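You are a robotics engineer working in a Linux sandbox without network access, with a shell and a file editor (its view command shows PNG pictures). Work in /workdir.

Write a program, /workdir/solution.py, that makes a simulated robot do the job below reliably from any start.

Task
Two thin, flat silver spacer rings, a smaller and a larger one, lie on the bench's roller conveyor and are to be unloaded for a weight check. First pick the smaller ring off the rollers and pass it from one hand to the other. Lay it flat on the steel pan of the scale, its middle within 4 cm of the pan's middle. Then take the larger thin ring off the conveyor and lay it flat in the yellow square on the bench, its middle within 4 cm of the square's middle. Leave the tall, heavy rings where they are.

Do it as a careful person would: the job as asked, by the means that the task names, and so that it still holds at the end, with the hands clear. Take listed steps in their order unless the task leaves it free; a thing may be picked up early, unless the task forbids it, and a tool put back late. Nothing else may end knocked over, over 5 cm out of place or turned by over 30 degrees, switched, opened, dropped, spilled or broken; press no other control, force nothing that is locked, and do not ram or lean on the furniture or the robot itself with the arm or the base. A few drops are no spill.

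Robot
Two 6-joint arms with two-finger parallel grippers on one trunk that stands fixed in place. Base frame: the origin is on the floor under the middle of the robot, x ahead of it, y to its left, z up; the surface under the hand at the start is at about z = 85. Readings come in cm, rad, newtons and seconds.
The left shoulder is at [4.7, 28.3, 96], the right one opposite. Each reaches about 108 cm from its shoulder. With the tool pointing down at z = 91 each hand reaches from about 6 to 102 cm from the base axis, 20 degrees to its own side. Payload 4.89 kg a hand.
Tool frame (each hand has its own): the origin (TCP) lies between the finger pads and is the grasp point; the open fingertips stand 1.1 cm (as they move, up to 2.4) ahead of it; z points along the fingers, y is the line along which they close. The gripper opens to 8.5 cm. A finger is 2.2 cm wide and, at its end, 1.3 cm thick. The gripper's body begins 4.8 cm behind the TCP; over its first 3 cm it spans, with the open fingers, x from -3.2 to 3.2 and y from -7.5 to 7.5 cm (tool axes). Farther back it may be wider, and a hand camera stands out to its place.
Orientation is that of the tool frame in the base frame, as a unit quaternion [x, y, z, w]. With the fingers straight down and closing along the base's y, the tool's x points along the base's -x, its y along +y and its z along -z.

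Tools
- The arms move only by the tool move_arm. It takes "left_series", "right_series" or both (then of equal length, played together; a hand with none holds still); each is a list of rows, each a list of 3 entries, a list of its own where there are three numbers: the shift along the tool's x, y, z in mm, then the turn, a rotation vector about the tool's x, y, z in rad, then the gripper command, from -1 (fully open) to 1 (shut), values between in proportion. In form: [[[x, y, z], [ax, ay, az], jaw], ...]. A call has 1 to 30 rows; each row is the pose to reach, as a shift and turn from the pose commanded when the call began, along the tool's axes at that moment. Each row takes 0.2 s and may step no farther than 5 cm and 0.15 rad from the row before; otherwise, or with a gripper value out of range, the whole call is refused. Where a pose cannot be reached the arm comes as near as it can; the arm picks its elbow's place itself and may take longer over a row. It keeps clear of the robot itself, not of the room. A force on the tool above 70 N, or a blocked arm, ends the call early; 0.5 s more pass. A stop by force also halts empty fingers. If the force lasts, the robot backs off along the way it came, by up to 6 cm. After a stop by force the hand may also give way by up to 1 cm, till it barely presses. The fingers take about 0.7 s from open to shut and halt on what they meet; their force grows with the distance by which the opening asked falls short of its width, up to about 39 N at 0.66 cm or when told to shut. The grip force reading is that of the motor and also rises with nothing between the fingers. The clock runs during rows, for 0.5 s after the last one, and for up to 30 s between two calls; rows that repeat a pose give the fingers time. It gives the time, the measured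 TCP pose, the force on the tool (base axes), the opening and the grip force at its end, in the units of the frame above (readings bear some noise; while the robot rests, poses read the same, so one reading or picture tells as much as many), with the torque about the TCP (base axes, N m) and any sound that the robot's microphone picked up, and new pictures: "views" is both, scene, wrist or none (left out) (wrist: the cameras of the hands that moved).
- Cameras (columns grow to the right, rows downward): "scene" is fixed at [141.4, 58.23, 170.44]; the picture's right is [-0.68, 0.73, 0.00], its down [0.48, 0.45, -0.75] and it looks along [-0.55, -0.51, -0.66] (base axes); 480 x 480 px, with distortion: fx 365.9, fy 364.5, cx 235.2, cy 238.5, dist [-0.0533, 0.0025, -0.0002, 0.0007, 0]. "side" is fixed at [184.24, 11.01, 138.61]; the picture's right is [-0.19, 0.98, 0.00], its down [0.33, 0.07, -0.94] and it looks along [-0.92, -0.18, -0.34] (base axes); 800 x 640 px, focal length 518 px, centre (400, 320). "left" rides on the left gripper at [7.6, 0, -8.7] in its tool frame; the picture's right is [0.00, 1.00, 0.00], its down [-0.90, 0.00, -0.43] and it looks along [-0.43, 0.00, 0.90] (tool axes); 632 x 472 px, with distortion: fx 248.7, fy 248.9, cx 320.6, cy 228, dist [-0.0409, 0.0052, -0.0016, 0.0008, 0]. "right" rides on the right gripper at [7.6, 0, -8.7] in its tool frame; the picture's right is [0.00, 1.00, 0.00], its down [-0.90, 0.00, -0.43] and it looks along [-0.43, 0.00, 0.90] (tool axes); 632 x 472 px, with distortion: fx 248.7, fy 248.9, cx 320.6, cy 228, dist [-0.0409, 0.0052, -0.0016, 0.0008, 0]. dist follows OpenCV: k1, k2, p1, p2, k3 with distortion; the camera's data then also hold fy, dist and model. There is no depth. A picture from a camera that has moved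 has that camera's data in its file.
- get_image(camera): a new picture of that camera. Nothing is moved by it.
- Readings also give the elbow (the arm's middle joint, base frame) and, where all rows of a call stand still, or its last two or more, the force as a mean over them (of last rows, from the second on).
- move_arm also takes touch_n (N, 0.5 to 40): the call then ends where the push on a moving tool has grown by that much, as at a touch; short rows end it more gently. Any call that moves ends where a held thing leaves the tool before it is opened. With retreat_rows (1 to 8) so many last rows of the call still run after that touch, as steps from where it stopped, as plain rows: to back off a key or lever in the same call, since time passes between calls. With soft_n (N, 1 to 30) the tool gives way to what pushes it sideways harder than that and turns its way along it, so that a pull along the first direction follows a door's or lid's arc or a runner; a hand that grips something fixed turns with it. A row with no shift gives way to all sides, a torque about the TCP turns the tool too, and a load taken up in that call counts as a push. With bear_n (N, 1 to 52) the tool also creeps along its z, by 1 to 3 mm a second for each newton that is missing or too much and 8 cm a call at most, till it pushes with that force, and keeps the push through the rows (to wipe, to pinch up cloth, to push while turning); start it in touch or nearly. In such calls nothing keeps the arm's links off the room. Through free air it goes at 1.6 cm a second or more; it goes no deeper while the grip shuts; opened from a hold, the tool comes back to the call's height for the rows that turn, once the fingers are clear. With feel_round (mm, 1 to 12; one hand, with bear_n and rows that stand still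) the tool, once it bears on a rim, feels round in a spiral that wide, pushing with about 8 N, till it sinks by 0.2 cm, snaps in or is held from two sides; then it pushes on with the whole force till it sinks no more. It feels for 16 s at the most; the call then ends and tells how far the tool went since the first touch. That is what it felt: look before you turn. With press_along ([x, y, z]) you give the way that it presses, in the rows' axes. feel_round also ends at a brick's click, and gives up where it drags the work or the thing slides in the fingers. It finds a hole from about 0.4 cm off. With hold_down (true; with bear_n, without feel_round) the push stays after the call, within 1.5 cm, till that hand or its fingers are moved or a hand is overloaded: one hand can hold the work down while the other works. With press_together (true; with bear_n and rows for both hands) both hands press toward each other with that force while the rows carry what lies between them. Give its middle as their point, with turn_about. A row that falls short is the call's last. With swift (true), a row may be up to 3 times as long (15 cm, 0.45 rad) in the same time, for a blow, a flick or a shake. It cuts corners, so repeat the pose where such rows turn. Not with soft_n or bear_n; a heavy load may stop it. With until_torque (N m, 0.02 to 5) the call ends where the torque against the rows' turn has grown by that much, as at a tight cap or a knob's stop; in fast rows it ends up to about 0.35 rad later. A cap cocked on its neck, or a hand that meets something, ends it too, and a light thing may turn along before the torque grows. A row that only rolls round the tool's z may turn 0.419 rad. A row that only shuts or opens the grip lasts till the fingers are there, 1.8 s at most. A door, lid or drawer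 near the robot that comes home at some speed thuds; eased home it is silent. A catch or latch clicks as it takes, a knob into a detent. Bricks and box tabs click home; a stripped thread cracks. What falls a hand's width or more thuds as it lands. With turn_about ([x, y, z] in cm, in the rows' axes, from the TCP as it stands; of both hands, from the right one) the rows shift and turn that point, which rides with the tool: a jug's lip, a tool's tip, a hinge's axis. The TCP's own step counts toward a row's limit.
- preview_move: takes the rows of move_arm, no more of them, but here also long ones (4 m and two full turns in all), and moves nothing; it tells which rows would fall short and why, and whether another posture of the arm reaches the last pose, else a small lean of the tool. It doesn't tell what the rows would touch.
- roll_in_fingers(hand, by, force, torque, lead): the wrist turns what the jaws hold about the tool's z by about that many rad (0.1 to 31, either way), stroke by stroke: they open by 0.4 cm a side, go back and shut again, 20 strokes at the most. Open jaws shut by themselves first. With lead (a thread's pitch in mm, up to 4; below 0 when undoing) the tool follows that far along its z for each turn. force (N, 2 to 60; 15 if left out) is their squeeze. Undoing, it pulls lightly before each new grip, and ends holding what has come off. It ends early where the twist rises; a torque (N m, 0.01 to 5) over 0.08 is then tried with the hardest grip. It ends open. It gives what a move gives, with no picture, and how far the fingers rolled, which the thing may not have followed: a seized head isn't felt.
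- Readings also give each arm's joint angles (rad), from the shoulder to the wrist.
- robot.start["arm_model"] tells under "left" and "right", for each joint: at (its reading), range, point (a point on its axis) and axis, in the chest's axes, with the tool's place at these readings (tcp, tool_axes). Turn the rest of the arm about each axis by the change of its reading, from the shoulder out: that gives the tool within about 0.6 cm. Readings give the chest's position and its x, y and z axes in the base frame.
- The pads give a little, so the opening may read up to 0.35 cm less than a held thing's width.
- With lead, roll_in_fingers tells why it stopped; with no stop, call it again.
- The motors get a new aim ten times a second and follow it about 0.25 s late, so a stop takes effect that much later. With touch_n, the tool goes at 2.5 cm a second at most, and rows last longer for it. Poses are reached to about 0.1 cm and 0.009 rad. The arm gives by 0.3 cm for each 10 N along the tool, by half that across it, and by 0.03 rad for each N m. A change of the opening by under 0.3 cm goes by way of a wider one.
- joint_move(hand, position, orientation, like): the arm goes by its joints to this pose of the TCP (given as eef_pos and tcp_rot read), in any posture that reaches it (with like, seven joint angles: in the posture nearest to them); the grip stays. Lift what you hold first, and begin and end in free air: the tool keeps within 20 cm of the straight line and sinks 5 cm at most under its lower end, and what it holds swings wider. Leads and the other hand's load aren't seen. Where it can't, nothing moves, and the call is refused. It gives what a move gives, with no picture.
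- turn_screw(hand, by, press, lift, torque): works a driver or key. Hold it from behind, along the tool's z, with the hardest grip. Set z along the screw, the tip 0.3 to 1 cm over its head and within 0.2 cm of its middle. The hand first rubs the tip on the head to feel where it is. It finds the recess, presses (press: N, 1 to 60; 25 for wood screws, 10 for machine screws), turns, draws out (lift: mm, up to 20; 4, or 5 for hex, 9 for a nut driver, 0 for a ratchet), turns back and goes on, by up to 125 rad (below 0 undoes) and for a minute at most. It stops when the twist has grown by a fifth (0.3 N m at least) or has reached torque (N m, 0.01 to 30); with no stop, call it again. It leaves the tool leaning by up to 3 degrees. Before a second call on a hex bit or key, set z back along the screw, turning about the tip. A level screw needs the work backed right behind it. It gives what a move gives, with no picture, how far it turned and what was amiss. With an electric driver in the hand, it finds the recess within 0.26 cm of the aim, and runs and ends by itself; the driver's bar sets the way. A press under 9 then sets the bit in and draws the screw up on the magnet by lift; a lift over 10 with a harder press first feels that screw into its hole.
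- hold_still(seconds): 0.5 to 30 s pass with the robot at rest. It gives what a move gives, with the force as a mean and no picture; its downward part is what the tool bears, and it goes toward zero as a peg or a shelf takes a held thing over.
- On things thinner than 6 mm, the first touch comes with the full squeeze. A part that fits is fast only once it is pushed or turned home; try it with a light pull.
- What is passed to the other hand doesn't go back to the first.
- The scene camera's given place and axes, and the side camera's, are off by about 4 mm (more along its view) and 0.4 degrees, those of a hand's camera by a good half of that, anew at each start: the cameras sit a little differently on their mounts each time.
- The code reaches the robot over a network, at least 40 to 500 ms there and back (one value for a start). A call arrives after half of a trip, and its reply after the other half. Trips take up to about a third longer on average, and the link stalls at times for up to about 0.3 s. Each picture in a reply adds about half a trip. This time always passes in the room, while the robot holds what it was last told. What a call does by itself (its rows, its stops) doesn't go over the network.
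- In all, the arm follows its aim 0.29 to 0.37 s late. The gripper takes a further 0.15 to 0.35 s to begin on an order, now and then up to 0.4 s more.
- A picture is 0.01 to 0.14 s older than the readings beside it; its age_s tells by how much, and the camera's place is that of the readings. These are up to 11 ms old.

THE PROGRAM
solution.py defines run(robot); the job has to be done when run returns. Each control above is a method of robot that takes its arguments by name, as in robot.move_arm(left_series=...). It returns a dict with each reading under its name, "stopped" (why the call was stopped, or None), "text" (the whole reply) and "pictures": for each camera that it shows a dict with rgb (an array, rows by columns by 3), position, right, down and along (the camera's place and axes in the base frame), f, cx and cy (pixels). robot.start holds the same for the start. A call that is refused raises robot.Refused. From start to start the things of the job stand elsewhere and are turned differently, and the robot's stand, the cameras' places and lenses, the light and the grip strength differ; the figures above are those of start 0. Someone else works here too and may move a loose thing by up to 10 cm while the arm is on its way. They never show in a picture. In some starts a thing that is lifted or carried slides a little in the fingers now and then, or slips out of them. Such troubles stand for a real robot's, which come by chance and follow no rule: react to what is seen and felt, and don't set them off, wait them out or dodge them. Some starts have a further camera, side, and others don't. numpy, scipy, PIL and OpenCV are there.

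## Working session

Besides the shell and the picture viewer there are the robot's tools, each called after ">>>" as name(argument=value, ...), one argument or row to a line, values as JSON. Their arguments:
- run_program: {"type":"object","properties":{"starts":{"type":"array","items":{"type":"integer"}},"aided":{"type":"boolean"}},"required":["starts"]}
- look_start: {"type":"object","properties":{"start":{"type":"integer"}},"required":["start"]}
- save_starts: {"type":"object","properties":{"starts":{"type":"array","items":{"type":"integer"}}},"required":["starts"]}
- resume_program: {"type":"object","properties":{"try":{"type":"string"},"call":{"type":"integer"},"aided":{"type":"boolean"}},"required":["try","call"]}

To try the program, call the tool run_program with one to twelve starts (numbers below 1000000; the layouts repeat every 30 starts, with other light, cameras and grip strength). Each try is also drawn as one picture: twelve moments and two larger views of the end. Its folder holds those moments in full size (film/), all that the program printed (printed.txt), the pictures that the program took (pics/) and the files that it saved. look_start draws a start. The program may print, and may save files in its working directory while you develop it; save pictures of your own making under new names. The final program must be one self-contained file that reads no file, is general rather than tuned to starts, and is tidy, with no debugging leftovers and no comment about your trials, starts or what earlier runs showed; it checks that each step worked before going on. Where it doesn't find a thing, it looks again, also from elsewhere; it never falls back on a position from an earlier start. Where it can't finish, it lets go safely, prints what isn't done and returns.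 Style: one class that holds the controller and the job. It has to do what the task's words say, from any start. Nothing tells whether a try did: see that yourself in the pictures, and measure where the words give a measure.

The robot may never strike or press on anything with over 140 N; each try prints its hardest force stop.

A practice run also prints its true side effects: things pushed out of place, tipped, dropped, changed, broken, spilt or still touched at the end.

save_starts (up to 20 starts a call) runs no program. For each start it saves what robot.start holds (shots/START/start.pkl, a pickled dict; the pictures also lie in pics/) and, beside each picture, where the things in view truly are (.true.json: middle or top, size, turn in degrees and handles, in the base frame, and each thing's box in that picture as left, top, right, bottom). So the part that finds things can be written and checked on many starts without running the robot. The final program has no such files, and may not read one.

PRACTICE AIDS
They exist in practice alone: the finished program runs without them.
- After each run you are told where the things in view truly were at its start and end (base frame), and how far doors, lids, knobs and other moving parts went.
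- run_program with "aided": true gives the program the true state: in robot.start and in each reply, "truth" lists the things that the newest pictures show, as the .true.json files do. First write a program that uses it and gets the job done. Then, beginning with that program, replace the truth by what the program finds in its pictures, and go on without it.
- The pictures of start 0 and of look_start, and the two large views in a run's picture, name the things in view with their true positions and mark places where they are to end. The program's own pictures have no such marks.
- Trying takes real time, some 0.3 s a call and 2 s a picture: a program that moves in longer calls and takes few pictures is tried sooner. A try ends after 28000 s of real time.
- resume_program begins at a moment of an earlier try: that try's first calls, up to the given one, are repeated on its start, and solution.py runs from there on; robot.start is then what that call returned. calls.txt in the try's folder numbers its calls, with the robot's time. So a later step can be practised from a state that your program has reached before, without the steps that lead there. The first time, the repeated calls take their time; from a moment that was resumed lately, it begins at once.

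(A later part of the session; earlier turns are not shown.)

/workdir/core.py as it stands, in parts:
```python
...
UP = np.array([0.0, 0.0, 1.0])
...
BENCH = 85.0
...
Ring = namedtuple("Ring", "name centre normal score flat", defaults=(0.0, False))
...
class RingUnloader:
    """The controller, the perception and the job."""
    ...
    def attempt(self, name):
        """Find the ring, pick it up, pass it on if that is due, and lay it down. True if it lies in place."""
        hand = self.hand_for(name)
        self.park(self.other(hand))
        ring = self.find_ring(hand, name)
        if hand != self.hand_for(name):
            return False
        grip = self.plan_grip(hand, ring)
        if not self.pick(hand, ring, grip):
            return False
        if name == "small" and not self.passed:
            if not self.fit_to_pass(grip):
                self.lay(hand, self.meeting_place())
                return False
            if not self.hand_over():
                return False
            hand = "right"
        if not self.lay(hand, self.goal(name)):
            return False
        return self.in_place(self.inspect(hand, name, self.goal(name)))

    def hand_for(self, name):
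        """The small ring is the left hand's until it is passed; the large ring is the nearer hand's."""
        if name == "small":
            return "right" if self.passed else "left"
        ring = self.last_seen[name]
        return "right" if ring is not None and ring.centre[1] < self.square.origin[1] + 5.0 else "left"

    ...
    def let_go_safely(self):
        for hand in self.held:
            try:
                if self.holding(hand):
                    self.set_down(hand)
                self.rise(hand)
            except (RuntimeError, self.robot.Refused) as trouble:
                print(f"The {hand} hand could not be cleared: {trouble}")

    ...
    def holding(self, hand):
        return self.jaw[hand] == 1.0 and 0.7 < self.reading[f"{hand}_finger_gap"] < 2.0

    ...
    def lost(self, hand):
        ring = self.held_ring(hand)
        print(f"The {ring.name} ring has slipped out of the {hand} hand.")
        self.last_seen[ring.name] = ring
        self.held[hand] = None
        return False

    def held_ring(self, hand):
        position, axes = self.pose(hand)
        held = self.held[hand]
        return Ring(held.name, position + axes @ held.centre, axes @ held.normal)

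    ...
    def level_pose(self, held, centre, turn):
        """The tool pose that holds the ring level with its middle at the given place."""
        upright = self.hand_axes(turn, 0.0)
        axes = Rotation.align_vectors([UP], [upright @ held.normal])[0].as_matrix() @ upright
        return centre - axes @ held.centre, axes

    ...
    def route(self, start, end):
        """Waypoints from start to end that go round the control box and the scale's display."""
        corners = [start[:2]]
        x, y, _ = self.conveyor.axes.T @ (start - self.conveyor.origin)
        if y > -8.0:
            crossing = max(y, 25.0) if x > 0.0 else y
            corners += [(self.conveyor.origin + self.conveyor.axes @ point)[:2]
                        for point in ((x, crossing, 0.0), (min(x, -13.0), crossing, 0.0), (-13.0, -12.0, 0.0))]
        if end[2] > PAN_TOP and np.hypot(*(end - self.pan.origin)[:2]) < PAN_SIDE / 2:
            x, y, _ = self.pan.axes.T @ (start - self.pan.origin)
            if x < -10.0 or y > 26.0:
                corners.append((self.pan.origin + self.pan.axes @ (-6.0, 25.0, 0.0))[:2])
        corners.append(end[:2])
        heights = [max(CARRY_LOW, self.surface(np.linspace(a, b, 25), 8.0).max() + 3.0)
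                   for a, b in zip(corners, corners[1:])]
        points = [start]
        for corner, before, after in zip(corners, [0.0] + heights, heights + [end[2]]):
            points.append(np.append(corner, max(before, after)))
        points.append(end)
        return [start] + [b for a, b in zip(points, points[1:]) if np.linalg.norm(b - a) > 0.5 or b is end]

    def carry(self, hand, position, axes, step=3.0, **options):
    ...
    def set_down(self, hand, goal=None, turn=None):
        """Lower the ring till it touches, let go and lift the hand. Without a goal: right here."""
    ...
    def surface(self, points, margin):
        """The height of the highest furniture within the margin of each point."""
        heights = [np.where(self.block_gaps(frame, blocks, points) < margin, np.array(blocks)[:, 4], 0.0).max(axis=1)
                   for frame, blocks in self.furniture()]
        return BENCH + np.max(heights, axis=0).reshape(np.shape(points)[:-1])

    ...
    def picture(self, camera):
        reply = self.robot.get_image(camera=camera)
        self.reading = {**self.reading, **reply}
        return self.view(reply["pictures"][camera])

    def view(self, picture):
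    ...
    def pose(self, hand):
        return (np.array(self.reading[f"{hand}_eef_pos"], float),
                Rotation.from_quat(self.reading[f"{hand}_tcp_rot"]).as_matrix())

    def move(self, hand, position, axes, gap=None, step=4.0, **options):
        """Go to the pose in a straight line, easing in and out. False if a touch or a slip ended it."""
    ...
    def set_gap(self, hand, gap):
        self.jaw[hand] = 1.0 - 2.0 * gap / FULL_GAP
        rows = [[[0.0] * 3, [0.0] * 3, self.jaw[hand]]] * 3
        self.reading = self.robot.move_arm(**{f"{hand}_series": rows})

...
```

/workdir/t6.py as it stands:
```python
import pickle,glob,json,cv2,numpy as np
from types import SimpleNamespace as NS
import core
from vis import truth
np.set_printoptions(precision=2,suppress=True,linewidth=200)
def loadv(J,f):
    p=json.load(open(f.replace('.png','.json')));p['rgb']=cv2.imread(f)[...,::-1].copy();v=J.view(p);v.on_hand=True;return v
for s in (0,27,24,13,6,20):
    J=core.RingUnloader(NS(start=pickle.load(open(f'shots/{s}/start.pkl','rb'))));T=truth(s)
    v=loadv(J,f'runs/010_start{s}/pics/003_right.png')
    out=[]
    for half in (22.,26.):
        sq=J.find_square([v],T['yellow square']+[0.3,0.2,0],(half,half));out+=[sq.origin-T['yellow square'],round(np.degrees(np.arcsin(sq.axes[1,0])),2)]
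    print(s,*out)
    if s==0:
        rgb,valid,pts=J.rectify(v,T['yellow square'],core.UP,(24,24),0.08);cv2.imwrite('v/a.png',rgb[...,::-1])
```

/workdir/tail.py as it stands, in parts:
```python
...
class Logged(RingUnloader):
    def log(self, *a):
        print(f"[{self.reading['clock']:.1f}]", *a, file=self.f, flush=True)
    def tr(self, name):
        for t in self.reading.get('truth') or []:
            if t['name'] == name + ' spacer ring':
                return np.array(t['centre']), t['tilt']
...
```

```bash
cd /workdir && python - <<'E'
s=open('core.py').read()
def rep(a,b):
    global s
    assert s.count(a)==1,(s.count(a),a)
    s=s.replace(a,b)
rep('''        if hand != self.hand_for(name):
            return False
''','')
rep('''        points = [start]
        for corner, before, after in zip(corners, [0.0] + heights, heights + [end[2]]):
            points.append(np.append(corner, max(before, after)))
        points.append(end)
        return [start] + [b for a, b in zip(points, points[1:]) if np.linalg.norm(b - a) > 0.5 or b is end]
''','''        points = [np.append(corner, max(before, after))
                  for corner, before, after in zip(corners, [0.0] + heights, heights + [end[2]])] + [end]
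        return [start] + [a for a, b in zip(points, points[1:]) if np.linalg.norm(b - a) > 0.5] + [end]
''')
rep('''                if self.holding(hand):
                    self.set_down(hand)
''','''                if self.held[hand] and (self.holding(hand) or self.lost(hand)):
                    self.set_down(hand)
''')
open('core.py','w').write(s)
open('exp3.py','w').write('''
import pickle
class Exp(Logged):
    """Open the fingers on purpose over edges, to practise the recovery."""
    drops = None
    def carry(self, hand, position, axes, step=3.0, **options):
        if self.drops is None:
            self.drops = {}; self.rng = np.random.default_rng(int(self.square.score * 1e6)); self.data = []
        name = self.held[hand].name; key = (name, hand)
        p, A = self.pose(hand); c0 = self.held_ring(hand).centre
        c1 = position + axes @ self.held[hand].centre
        if step == 3.0 and self.drops.get(key, 0) < MAXD:
            ts = np.linspace(0, 1, 200); line = c0 + ts[:, None] * (c1 - c0)
            out = self.surface(line, 0.0) == BENCH
            zone = out & (self.surface(line, self.rng.uniform(1.0, 5.0)) > BENCH)
            if zone.any() and not out.all():
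                t = ts[zone][-1 if out[-1] else 0]
                R = Rotation.from_matrix(A.T @ axes).as_rotvec()
                self.move(hand, p + t * (position - p), A @ Rotation.from_rotvec(t * R).as_matrix(), step=3.0)
                if self.holding(hand):
                    self.drops[key] = self.drops.get(key, 0) + 1
                    self.set_gap(hand, 5.0); self.robot.hold_still(seconds=0.5)
                    self.picture('scene'); self.log('DROPPED', name, self.held_ring(hand).centre, self.tr(name))
                    self.back_again = (hand, name)
                return self.lost(hand)
        return super().carry(hand, position, axes, step, **options)
    def lay(self, hand, goal):
        return super().lay(hand, goal)
    def pick(self, hand, ring, grip):
        ok = super().pick(hand, ring, grip)
        self.log('PICKED', ok)
        if ok and self.drops is not None and hand == 'left' and self.drops.get((ring.name, hand), 0) < MAXD:
            x, y, _ = self.conveyor.axes.T @ (ring.centre - self.conveyor.origin)
            if x < 3 and y > 0:
                for q in ((x - 2, y), (9.0, y)):
                    c = np.append((self.conveyor.origin + self.conveyor.axes @ (*q, 0))[:2], 96.0)
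                    if not RingUnloader.carry(self, hand, *self.level_pose(self.held[hand], c, 0.0)): return False
        return ok
    def rings_near(self, view, name, spot):
        r = super().rings_near(view, name, spot)
        t = self.tr(name)
        if t and (t[1] > 14 or name not in r) and self.drops:
            self.data.append(dict(view={**vars(view), 'rgb': view.rgb.astype(np.uint8), 'edges': None}, spot=spot, name=name, truth=t, fit=Ring(name, t[0], UP), frames=(self.square, self.pan, self.conveyor)))
            pickle.dump(self.data, open('data.pkl', 'wb'), protocol=4)
        return r
def run(robot):
    J = Exp(robot); J.f = open('log.txt', 'w')
    J.run()
MAXD = 3
''')
s=open('exp3.py').read().replace("fit=Ring(name, t[0], UP)","fit=SimpleNamespace(score=0)")
open('exp3.py','w').write(s)
E
cat core.py tail.py exp3.py > solution.py
```

```text
(no output)
```

>>> run_program(
  starts=[4,27,0],
  aided=true,
)

```text
start 4: the program ran to its end; ended at 382 s after 213 calls; force stops 0; side effects: spacer was dropped, not set down; picture: runs/014_start4/film.png
truly, at the start (base frame, cm): small spacer ring middle [83.6, 28.4, 91.4], turned 85.0 degrees; scale pan top [84.5, -48.5, 91.0], turned -90.0 degrees; large spacer ring middle [85.0, 48.0, 91.4], turned -48.0 degrees; yellow square top [79.0, -9.0, 85.0], turned -90.0 degrees; track start button middle [66.0, 13.7, 91.7], slid to -0.0 (shut 0.0, open 0.4); track stop button middle [71.5, 13.7, 91.7], slid to -0.0 (shut 0.0, open 0.4); track direction switch middle [78.5, 13.7, 92.3], turned to 0.0 degrees (shut 0.0, open 70.0); thirty-third bench conveyor roller middle [84.0, 29.1, 89.4], turned to -0.0 degrees (shut 0.0, open 360.0); thirty-fourth bench conveyor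 roller middle [84.0, 24.5, 89.4], turned to 0.0 degrees (shut 0.0, open 360.0); thirty-second bench conveyor roller middle [84.0, 33.7, 89.4], turned to -0.0 degrees (shut 0.0, open 360.0); thirty-first bench conveyor roller middle [84.0, 38.2, 89.4], turned to -0.0 degrees (shut 0.0, open 360.0); track power switch middle [87.5, 13.7, 92.3], turned to 70.0 degrees (shut 0.0, open 70.0); thirtieth bench conveyor roller middle [84.0, 42.8, 89.4], turned to -0.0 degrees (shut 0.0, open 360.0); twenty-ninth bench conveyor roller middle [84.0, 47.4, 89.4], turned to -0.0 degrees (shut 0.0, open 360.0); twenty-eighth bench conveyor roller middle [84.0, 52.0, 89.4], turned to 0.0 degrees (shut 0.0, open 360.0); track emergency switch middle [97.0, 14.5, 93.9], slid to 0.0 (shut 0.0, open 0.8)
truly, at the end (base frame, cm): small spacer ring middle [84.0, -48.3, 91.4], turned -149.0 degrees; scale pan top [84.5, -48.5, 91.0], turned -90.0 degrees; large spacer ring middle [56.1, 47.3, 85.4], turned -114.0 degrees; yellow square top [79.0, -9.0, 85.0], turned -90.0 degrees; tare button middle [65.7, -56.0, 89.2], slid to -0.0 (shut 0.0, open 0.2); twenty-ninth bench conveyor roller middle [84.0, 47.4, 89.4], turned to -0.0 degrees (shut 0.0, open 360.0); thirtieth bench conveyor roller middle [84.0, 42.8, 89.4], turned to -0.0 degrees (shut 0.0, open 360.0); twenty-eighth bench conveyor roller middle [84.0, 52.0, 89.4], turned to -0.4 degrees (shut 0.0, open 360.0); thirty-first bench conveyor roller middle [84.0, 38.2, 89.4], turned to -0.0 degrees (shut 0.0, open 360.0); twenty-seventh bench conveyor roller middle [84.0, 56.5, 89.4], turned to 0.0 degrees (shut 0.0, open 360.0); thirty-second bench conveyor roller middle [84.0, 33.7, 89.4], turned to -0.0 degrees (shut 0.0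, open 360.0); twenty-sixth bench conveyor roller middle [84.0, 61.1, 89.4], turned to 0.0 degrees (shut 0.0, open 360.0); thirty-third bench conveyor roller middle [84.0, 29.1, 89.4], turned to -0.0 degrees (shut 0.0, open 360.0); twenty-fifth bench conveyor roller middle [84.0, 65.7, 89.4], turned to 0.0 degrees (shut 0.0, open 360.0); track start button middle [66.0, 13.7, 91.7], slid to -0.0 (shut 0.0, open 0.4); thirty-fourth bench conveyor roller middle [84.0, 24.5, 89.4], turned to -0.0 degrees (shut 0.0, open 360.0)
truly, parts that move: track start button slides from 0 (shut) to 4 (open) mm: -0 at the start, -0 to -0 on the way, -0 at the end; track stop button slides from 0 (shut) to 4 (open) mm: -0 at the start, -0 to -0 on the way, -0 at the end; track direction switch turns from 0 (shut) to 70 (open) degrees: 0 at the start, 0 to 0 on the way, 0 at the end; thirty-third bench conveyor roller turns from 0 (shut) to 360 (open) degrees: -0 at the start, -0 to -0 on the way, -0 at the end; thirty-fourth bench conveyor roller turns from 0 (shut) to 360 (open) degrees: 0 at the start, 0 to 0 on the way, -0 at the end; thirty-second bench conveyor roller turns from 0 (shut) to 360 (open) degrees: -0 at the start, -0 to -0 on the way, -0 at the end; thirty-first bench conveyor roller turns from 0 (shut) to 360 (open) degrees: -0 at the start, -0 to -0 on the way, -0 at the end; track power switch turns from 0 (shut) to 70 (open) degrees: 70 at the start, 70 to 70 on the way, 70 at the end
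The small ring has slipped out of the left hand.
The small ring has slipped out of the left hand.
The small ring has slipped out of the left hand.
The small ring has slipped out of the right hand.
The small ring has slipped out of the right hand.
The small ring has slipped out of the right hand.
The large ring has slipped out of the left hand.
The large ring has slipped out of the left hand.
Starting over with the large ring: there is no clear grip on it
Starting over with the large ring: there is no clear grip on it
Starting over with the large ring: there is no clear grip on it
Starting over with the large ring: there is no clear grip on it
Starting over with the large ring: there is no clear grip on it
Starting over with the large ring: there is no clear grip on it
Starting over with the large ring: there is no clear grip on it
Starting over with the large ring: there is no clear grip on it
Starting over with the large ring: there is no clear grip on it
Starting over with the large ring: there is no clear grip on it
Starting over with the large ring: there is no clear grip on it
Starting over with the large ring: there is no clear grip on it
Giving up: the large ring could not be brought to its place
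Not done: laying the large ring in the square

start 27: the program ran to its end; ended at 481 s after 244 calls; force stops 0; side effects: spacer was dropped, not set down; picture: runs/014_start27/film.png
truly, at the start (base frame, cm): small spacer ring middle [98.4, 32.6, 91.4], turned -114.0 degrees; scale pan top [89.5, -48.5, 91.0], turned -90.0 degrees; large spacer ring middle [87.6, 52.3, 91.4], turned 84.0 degrees; yellow square top [84.0, -9.0, 85.0], turned -90.0 degrees; track start button middle [71.0, 13.7, 91.7], slid to -0.0 (shut 0.0, open 0.4); track stop button middle [76.5, 13.7, 91.7], slid to -0.0 (shut 0.0, open 0.4); track direction switch middle [83.5, 13.7, 92.3], turned to 0.0 degrees (shut 0.0, open 70.0); thirty-second bench conveyor roller middle [89.0, 33.6, 89.4], turned to -0.0 degrees (shut 0.0, open 360.0); thirty-first bench conveyor roller middle [89.0, 38.2, 89.4], turned to -0.0 degrees (shut 0.0, open 360.0); thirty-third bench conveyor roller middle [89.0, 29.1, 89.4], turned to -0.0 degrees (shut 0.0, open 360.0); thirtieth bench conveyor roller middle [89.0, 42.8, 89.4], turned to -0.0 degrees (shut 0.0, open 360.0); tool drawer middle [57.2, -37.0, 72.0], slid to 0.0 (shut 0.0, open 38.0); thirty-fourth bench conveyor roller middle [89.0, 24.5, 89.4], turned to 0.0 degrees (shut 0.0, open 360.0)
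truly, at the end (base frame, cm): small spacer ring middle [89.7, -48.6, 91.4], turned 35.0 degrees; scale pan top [89.5, -48.5, 91.0], turned -90.0 degrees; large spacer ring middle [62.7, 51.5, 85.4], turned 33.0 degrees; yellow square top [84.0, -9.0, 85.0], turned -90.0 degrees; twenty-eighth bench conveyor roller middle [89.0, 51.9, 89.4], turned to 0.5 degrees (shut 0.0, open 360.0); twenty-ninth bench conveyor roller middle [89.0, 47.4, 89.4], turned to -0.6 degrees (shut 0.0, open 360.0); twenty-seventh bench conveyor roller middle [89.0, 56.5, 89.4], turned to -6.3 degrees (shut 0.0, open 360.0); thirtieth bench conveyor roller middle [89.0, 42.8, 89.4], turned to -0.0 degrees (shut 0.0, open 360.0); twenty-sixth bench conveyor roller middle [89.0, 61.1, 89.4], turned to 0.0 degrees (shut 0.0, open 360.0); thirty-first bench conveyor roller middle [89.0, 38.2, 89.4], turned to 0.4 degrees (shut 0.0, open 360.0); tare button middle [70.7, -56.0, 89.2], slid to -0.0 (shut 0.0, open 0.2); twenty-fifth bench conveyor roller middle [89.0, 65.7, 89.4], turned to 0.0 degrees (shut 0.0, open 360.0); thirty-second bench conveyor roller middle [89.0, 33.6, 89.4], turned to 0.0 degrees (shut 0.0, open 360.0); twenty-fourth bench conveyor roller middle [89.0, 70.2, 89.4], turned to 0.0 degrees (shut 0.0, open 360.0); thirty-third bench conveyor roller middle [89.0, 29.1, 89.4], turned to 0.0 degrees (shut 0.0, open 360.0); twenty-third bench conveyor roller middle [89.0, 74.8, 89.4], turned to 0.0 degrees (shut 0.0, open 360.0)
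truly, parts that move: track start button slides from 0 (shut) to 4 (open) mm: -0 at the start, -0 to -0 on the way, -0 at the end; track stop button slides from 0 (shut) to 4 (open) mm: -0 at the start, -0 to -0 on the way, -0 at the end; track direction switch turns from 0 (shut) to 70 (open) degrees: 0 at the start, 0 to 0 on the way, 0 at the end; thirty-second bench conveyor roller turns from 0 (shut) to 360 (open) degrees: -0 at the start, -0 to -0 on the way, 0 at the end; thirty-first bench conveyor roller turns from 0 (shut) to 360 (open) degrees: -0 at the start, -0 to 0.4 on the way, 0.4 at the end; thirty-third bench conveyor roller turns from 0 (shut) to 360 (open) degrees: -0 at the start, -0 to -0 on the way, 0 at the end; thirtieth bench conveyor roller turns from 0 (shut) to 360 (open) degrees: -0 at the start, -0 to -0 on the way, -0 at the end; tool drawer slides from 0 (shut) to 380 (open) mm: 0 at the start, 0 to 0 on the way, 0 at the end
The small ring has slipped out of the left hand.
The small ring has slipped out of the left hand.
The left hand did not get hold of the small ring.
The small ring has slipped out of the left hand.
The small ring has slipped out of the right hand.
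The small ring has slipped out of the right hand.
The small ring has slipped out of the right hand.
The large ring has slipped out of the left hand.
The large ring has slipped out of the left hand.
The large ring has slipped out of the left hand.
Starting over with the large ring: there is no clear grip on it
Starting over with the large ring: there is no clear grip on it
Starting over with the large ring: there is no clear grip on it
Starting over with the large ring: there is no clear grip on it
Starting over with the large ring: there is no clear grip on it
Starting over with the large ring: there is no clear grip on it
Starting over with the large ring: there is no clear grip on it
Starting over with the large ring: there is no clear grip on it
Starting over with the large ring: there is no clear grip on it
Starting over with the large ring: there is no clear grip on it
Starting over with the large ring: there is no clear grip on it
Giving up: the large ring could not be brought to its place
Not done: laying the large ring in the square

start 0: the program ran to its end; ended at 547 s after 281 calls; force stops 0; side effects: none; picture: runs/014_start0/film.png
truly, at the start (base frame, cm): small spacer ring middle [91.5, 29.0, 91.4], turned -95.0 degrees; scale pan top [89.5, -53.5, 91.0], turned -90.0 degrees; large spacer ring middle [92.8, 45.8, 91.4], turned -97.0 degrees; yellow square top [84.0, -14.0, 85.0], turned -90.0 degrees; track start button middle [71.0, 8.7, 91.7], slid to -0.0 (shut 0.0, open 0.4); track stop button middle [76.5, 8.7, 91.7], slid to -0.0 (shut 0.0, open 0.4); track direction switch middle [83.5, 8.7, 92.3], turned to 0.0 degrees (shut 0.0, open 70.0)
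truly, at the end (base frame, cm): small spacer ring middle [89.1, -53.2, 91.4], turned -74.0 degrees; scale pan top [89.5, -53.5, 91.0], turned -90.0 degrees; large spacer ring middle [84.1, -13.7, 85.4], turned -8.0 degrees; yellow square top [84.0, -14.0, 85.0], turned -90.0 degrees; tare button middle [70.7, -61.0, 89.2], slid to -0.0 (shut 0.0, open 0.2); tool drawer middle [57.2, -42.0, 72.0], slid to 0.0 (shut 0.0, open 38.0); twenty-ninth bench conveyor roller middle [89.0, 42.4, 89.4], turned to 0.0 degrees (shut 0.0, open 360.0); track start button middle [71.0, 8.7, 91.7], slid to -0.0 (shut 0.0, open 0.4); thirtieth bench conveyor roller middle [89.0, 37.8, 89.4], turned to -0.0 degrees (shut 0.0, open 360.0); twenty-eighth bench conveyor roller middle [89.0, 46.9, 89.4], turned to 0.0 degrees (shut 0.0, open 360.0); thirty-first bench conveyor roller middle [89.0, 33.2, 89.4], turned to -0.0 degrees (shut 0.0, open 360.0); twenty-seventh bench conveyor roller middle [89.0, 51.5, 89.4], turned to 0.6 degrees (shut 0.0, open 360.0); bench scale middle [87.2, -53.5, 88.0], turned -90.0 degrees
truly, parts that move: track start button slides from 0 (shut) to 4 (open) mm: -0 at the start, -0 to -0 on the way, -0 at the end; track stop button slides from 0 (shut) to 4 (open) mm: -0 at the start, -0 to -0 on the way, -0 at the end; track direction switch turns from 0 (shut) to 70 (open) degrees: 0 at the start, 0 to 0 on the way, 0 at the end; track power switch turns from 0 (shut) to 70 (open) degrees: 70 at the start, 70 to 70 on the way, 70 at the end; track emergency switch slides from 0 (shut) to 8 (open) mm: 0 at the start, 0 to 0 on the way, 0 at the end; tare button slides from 0 (shut) to 2 (open) mm: -0 at the start, -0 to -0 on the way, -0 at the end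; tool drawer slides from 0 (shut) to 380 (open) mm: 0 at the start, 0 to 0 on the way, 0 at the end; thirtieth bench conveyor roller turns from 0 (shut) to 360 (open) degrees: -0 at the start, -0 to -0 on the way, -0 at the end
The small ring has slipped out of the left hand.
The small ring has slipped out of the left hand.
The small ring has slipped out of the left hand.
The small ring has slipped out of the left hand.
The small ring has slipped out of the left hand.
The small ring has slipped out of the left hand.
The small ring has slipped out of the right hand.
The small ring has slipped out of the right hand.
The small ring has slipped out of the right hand.
The large ring has slipped out of the left hand.
The large ring has slipped out of the left hand.
The large ring has slipped out of the left hand.
The large ring has slipped out of the left hand.
Both rings are in place.
```

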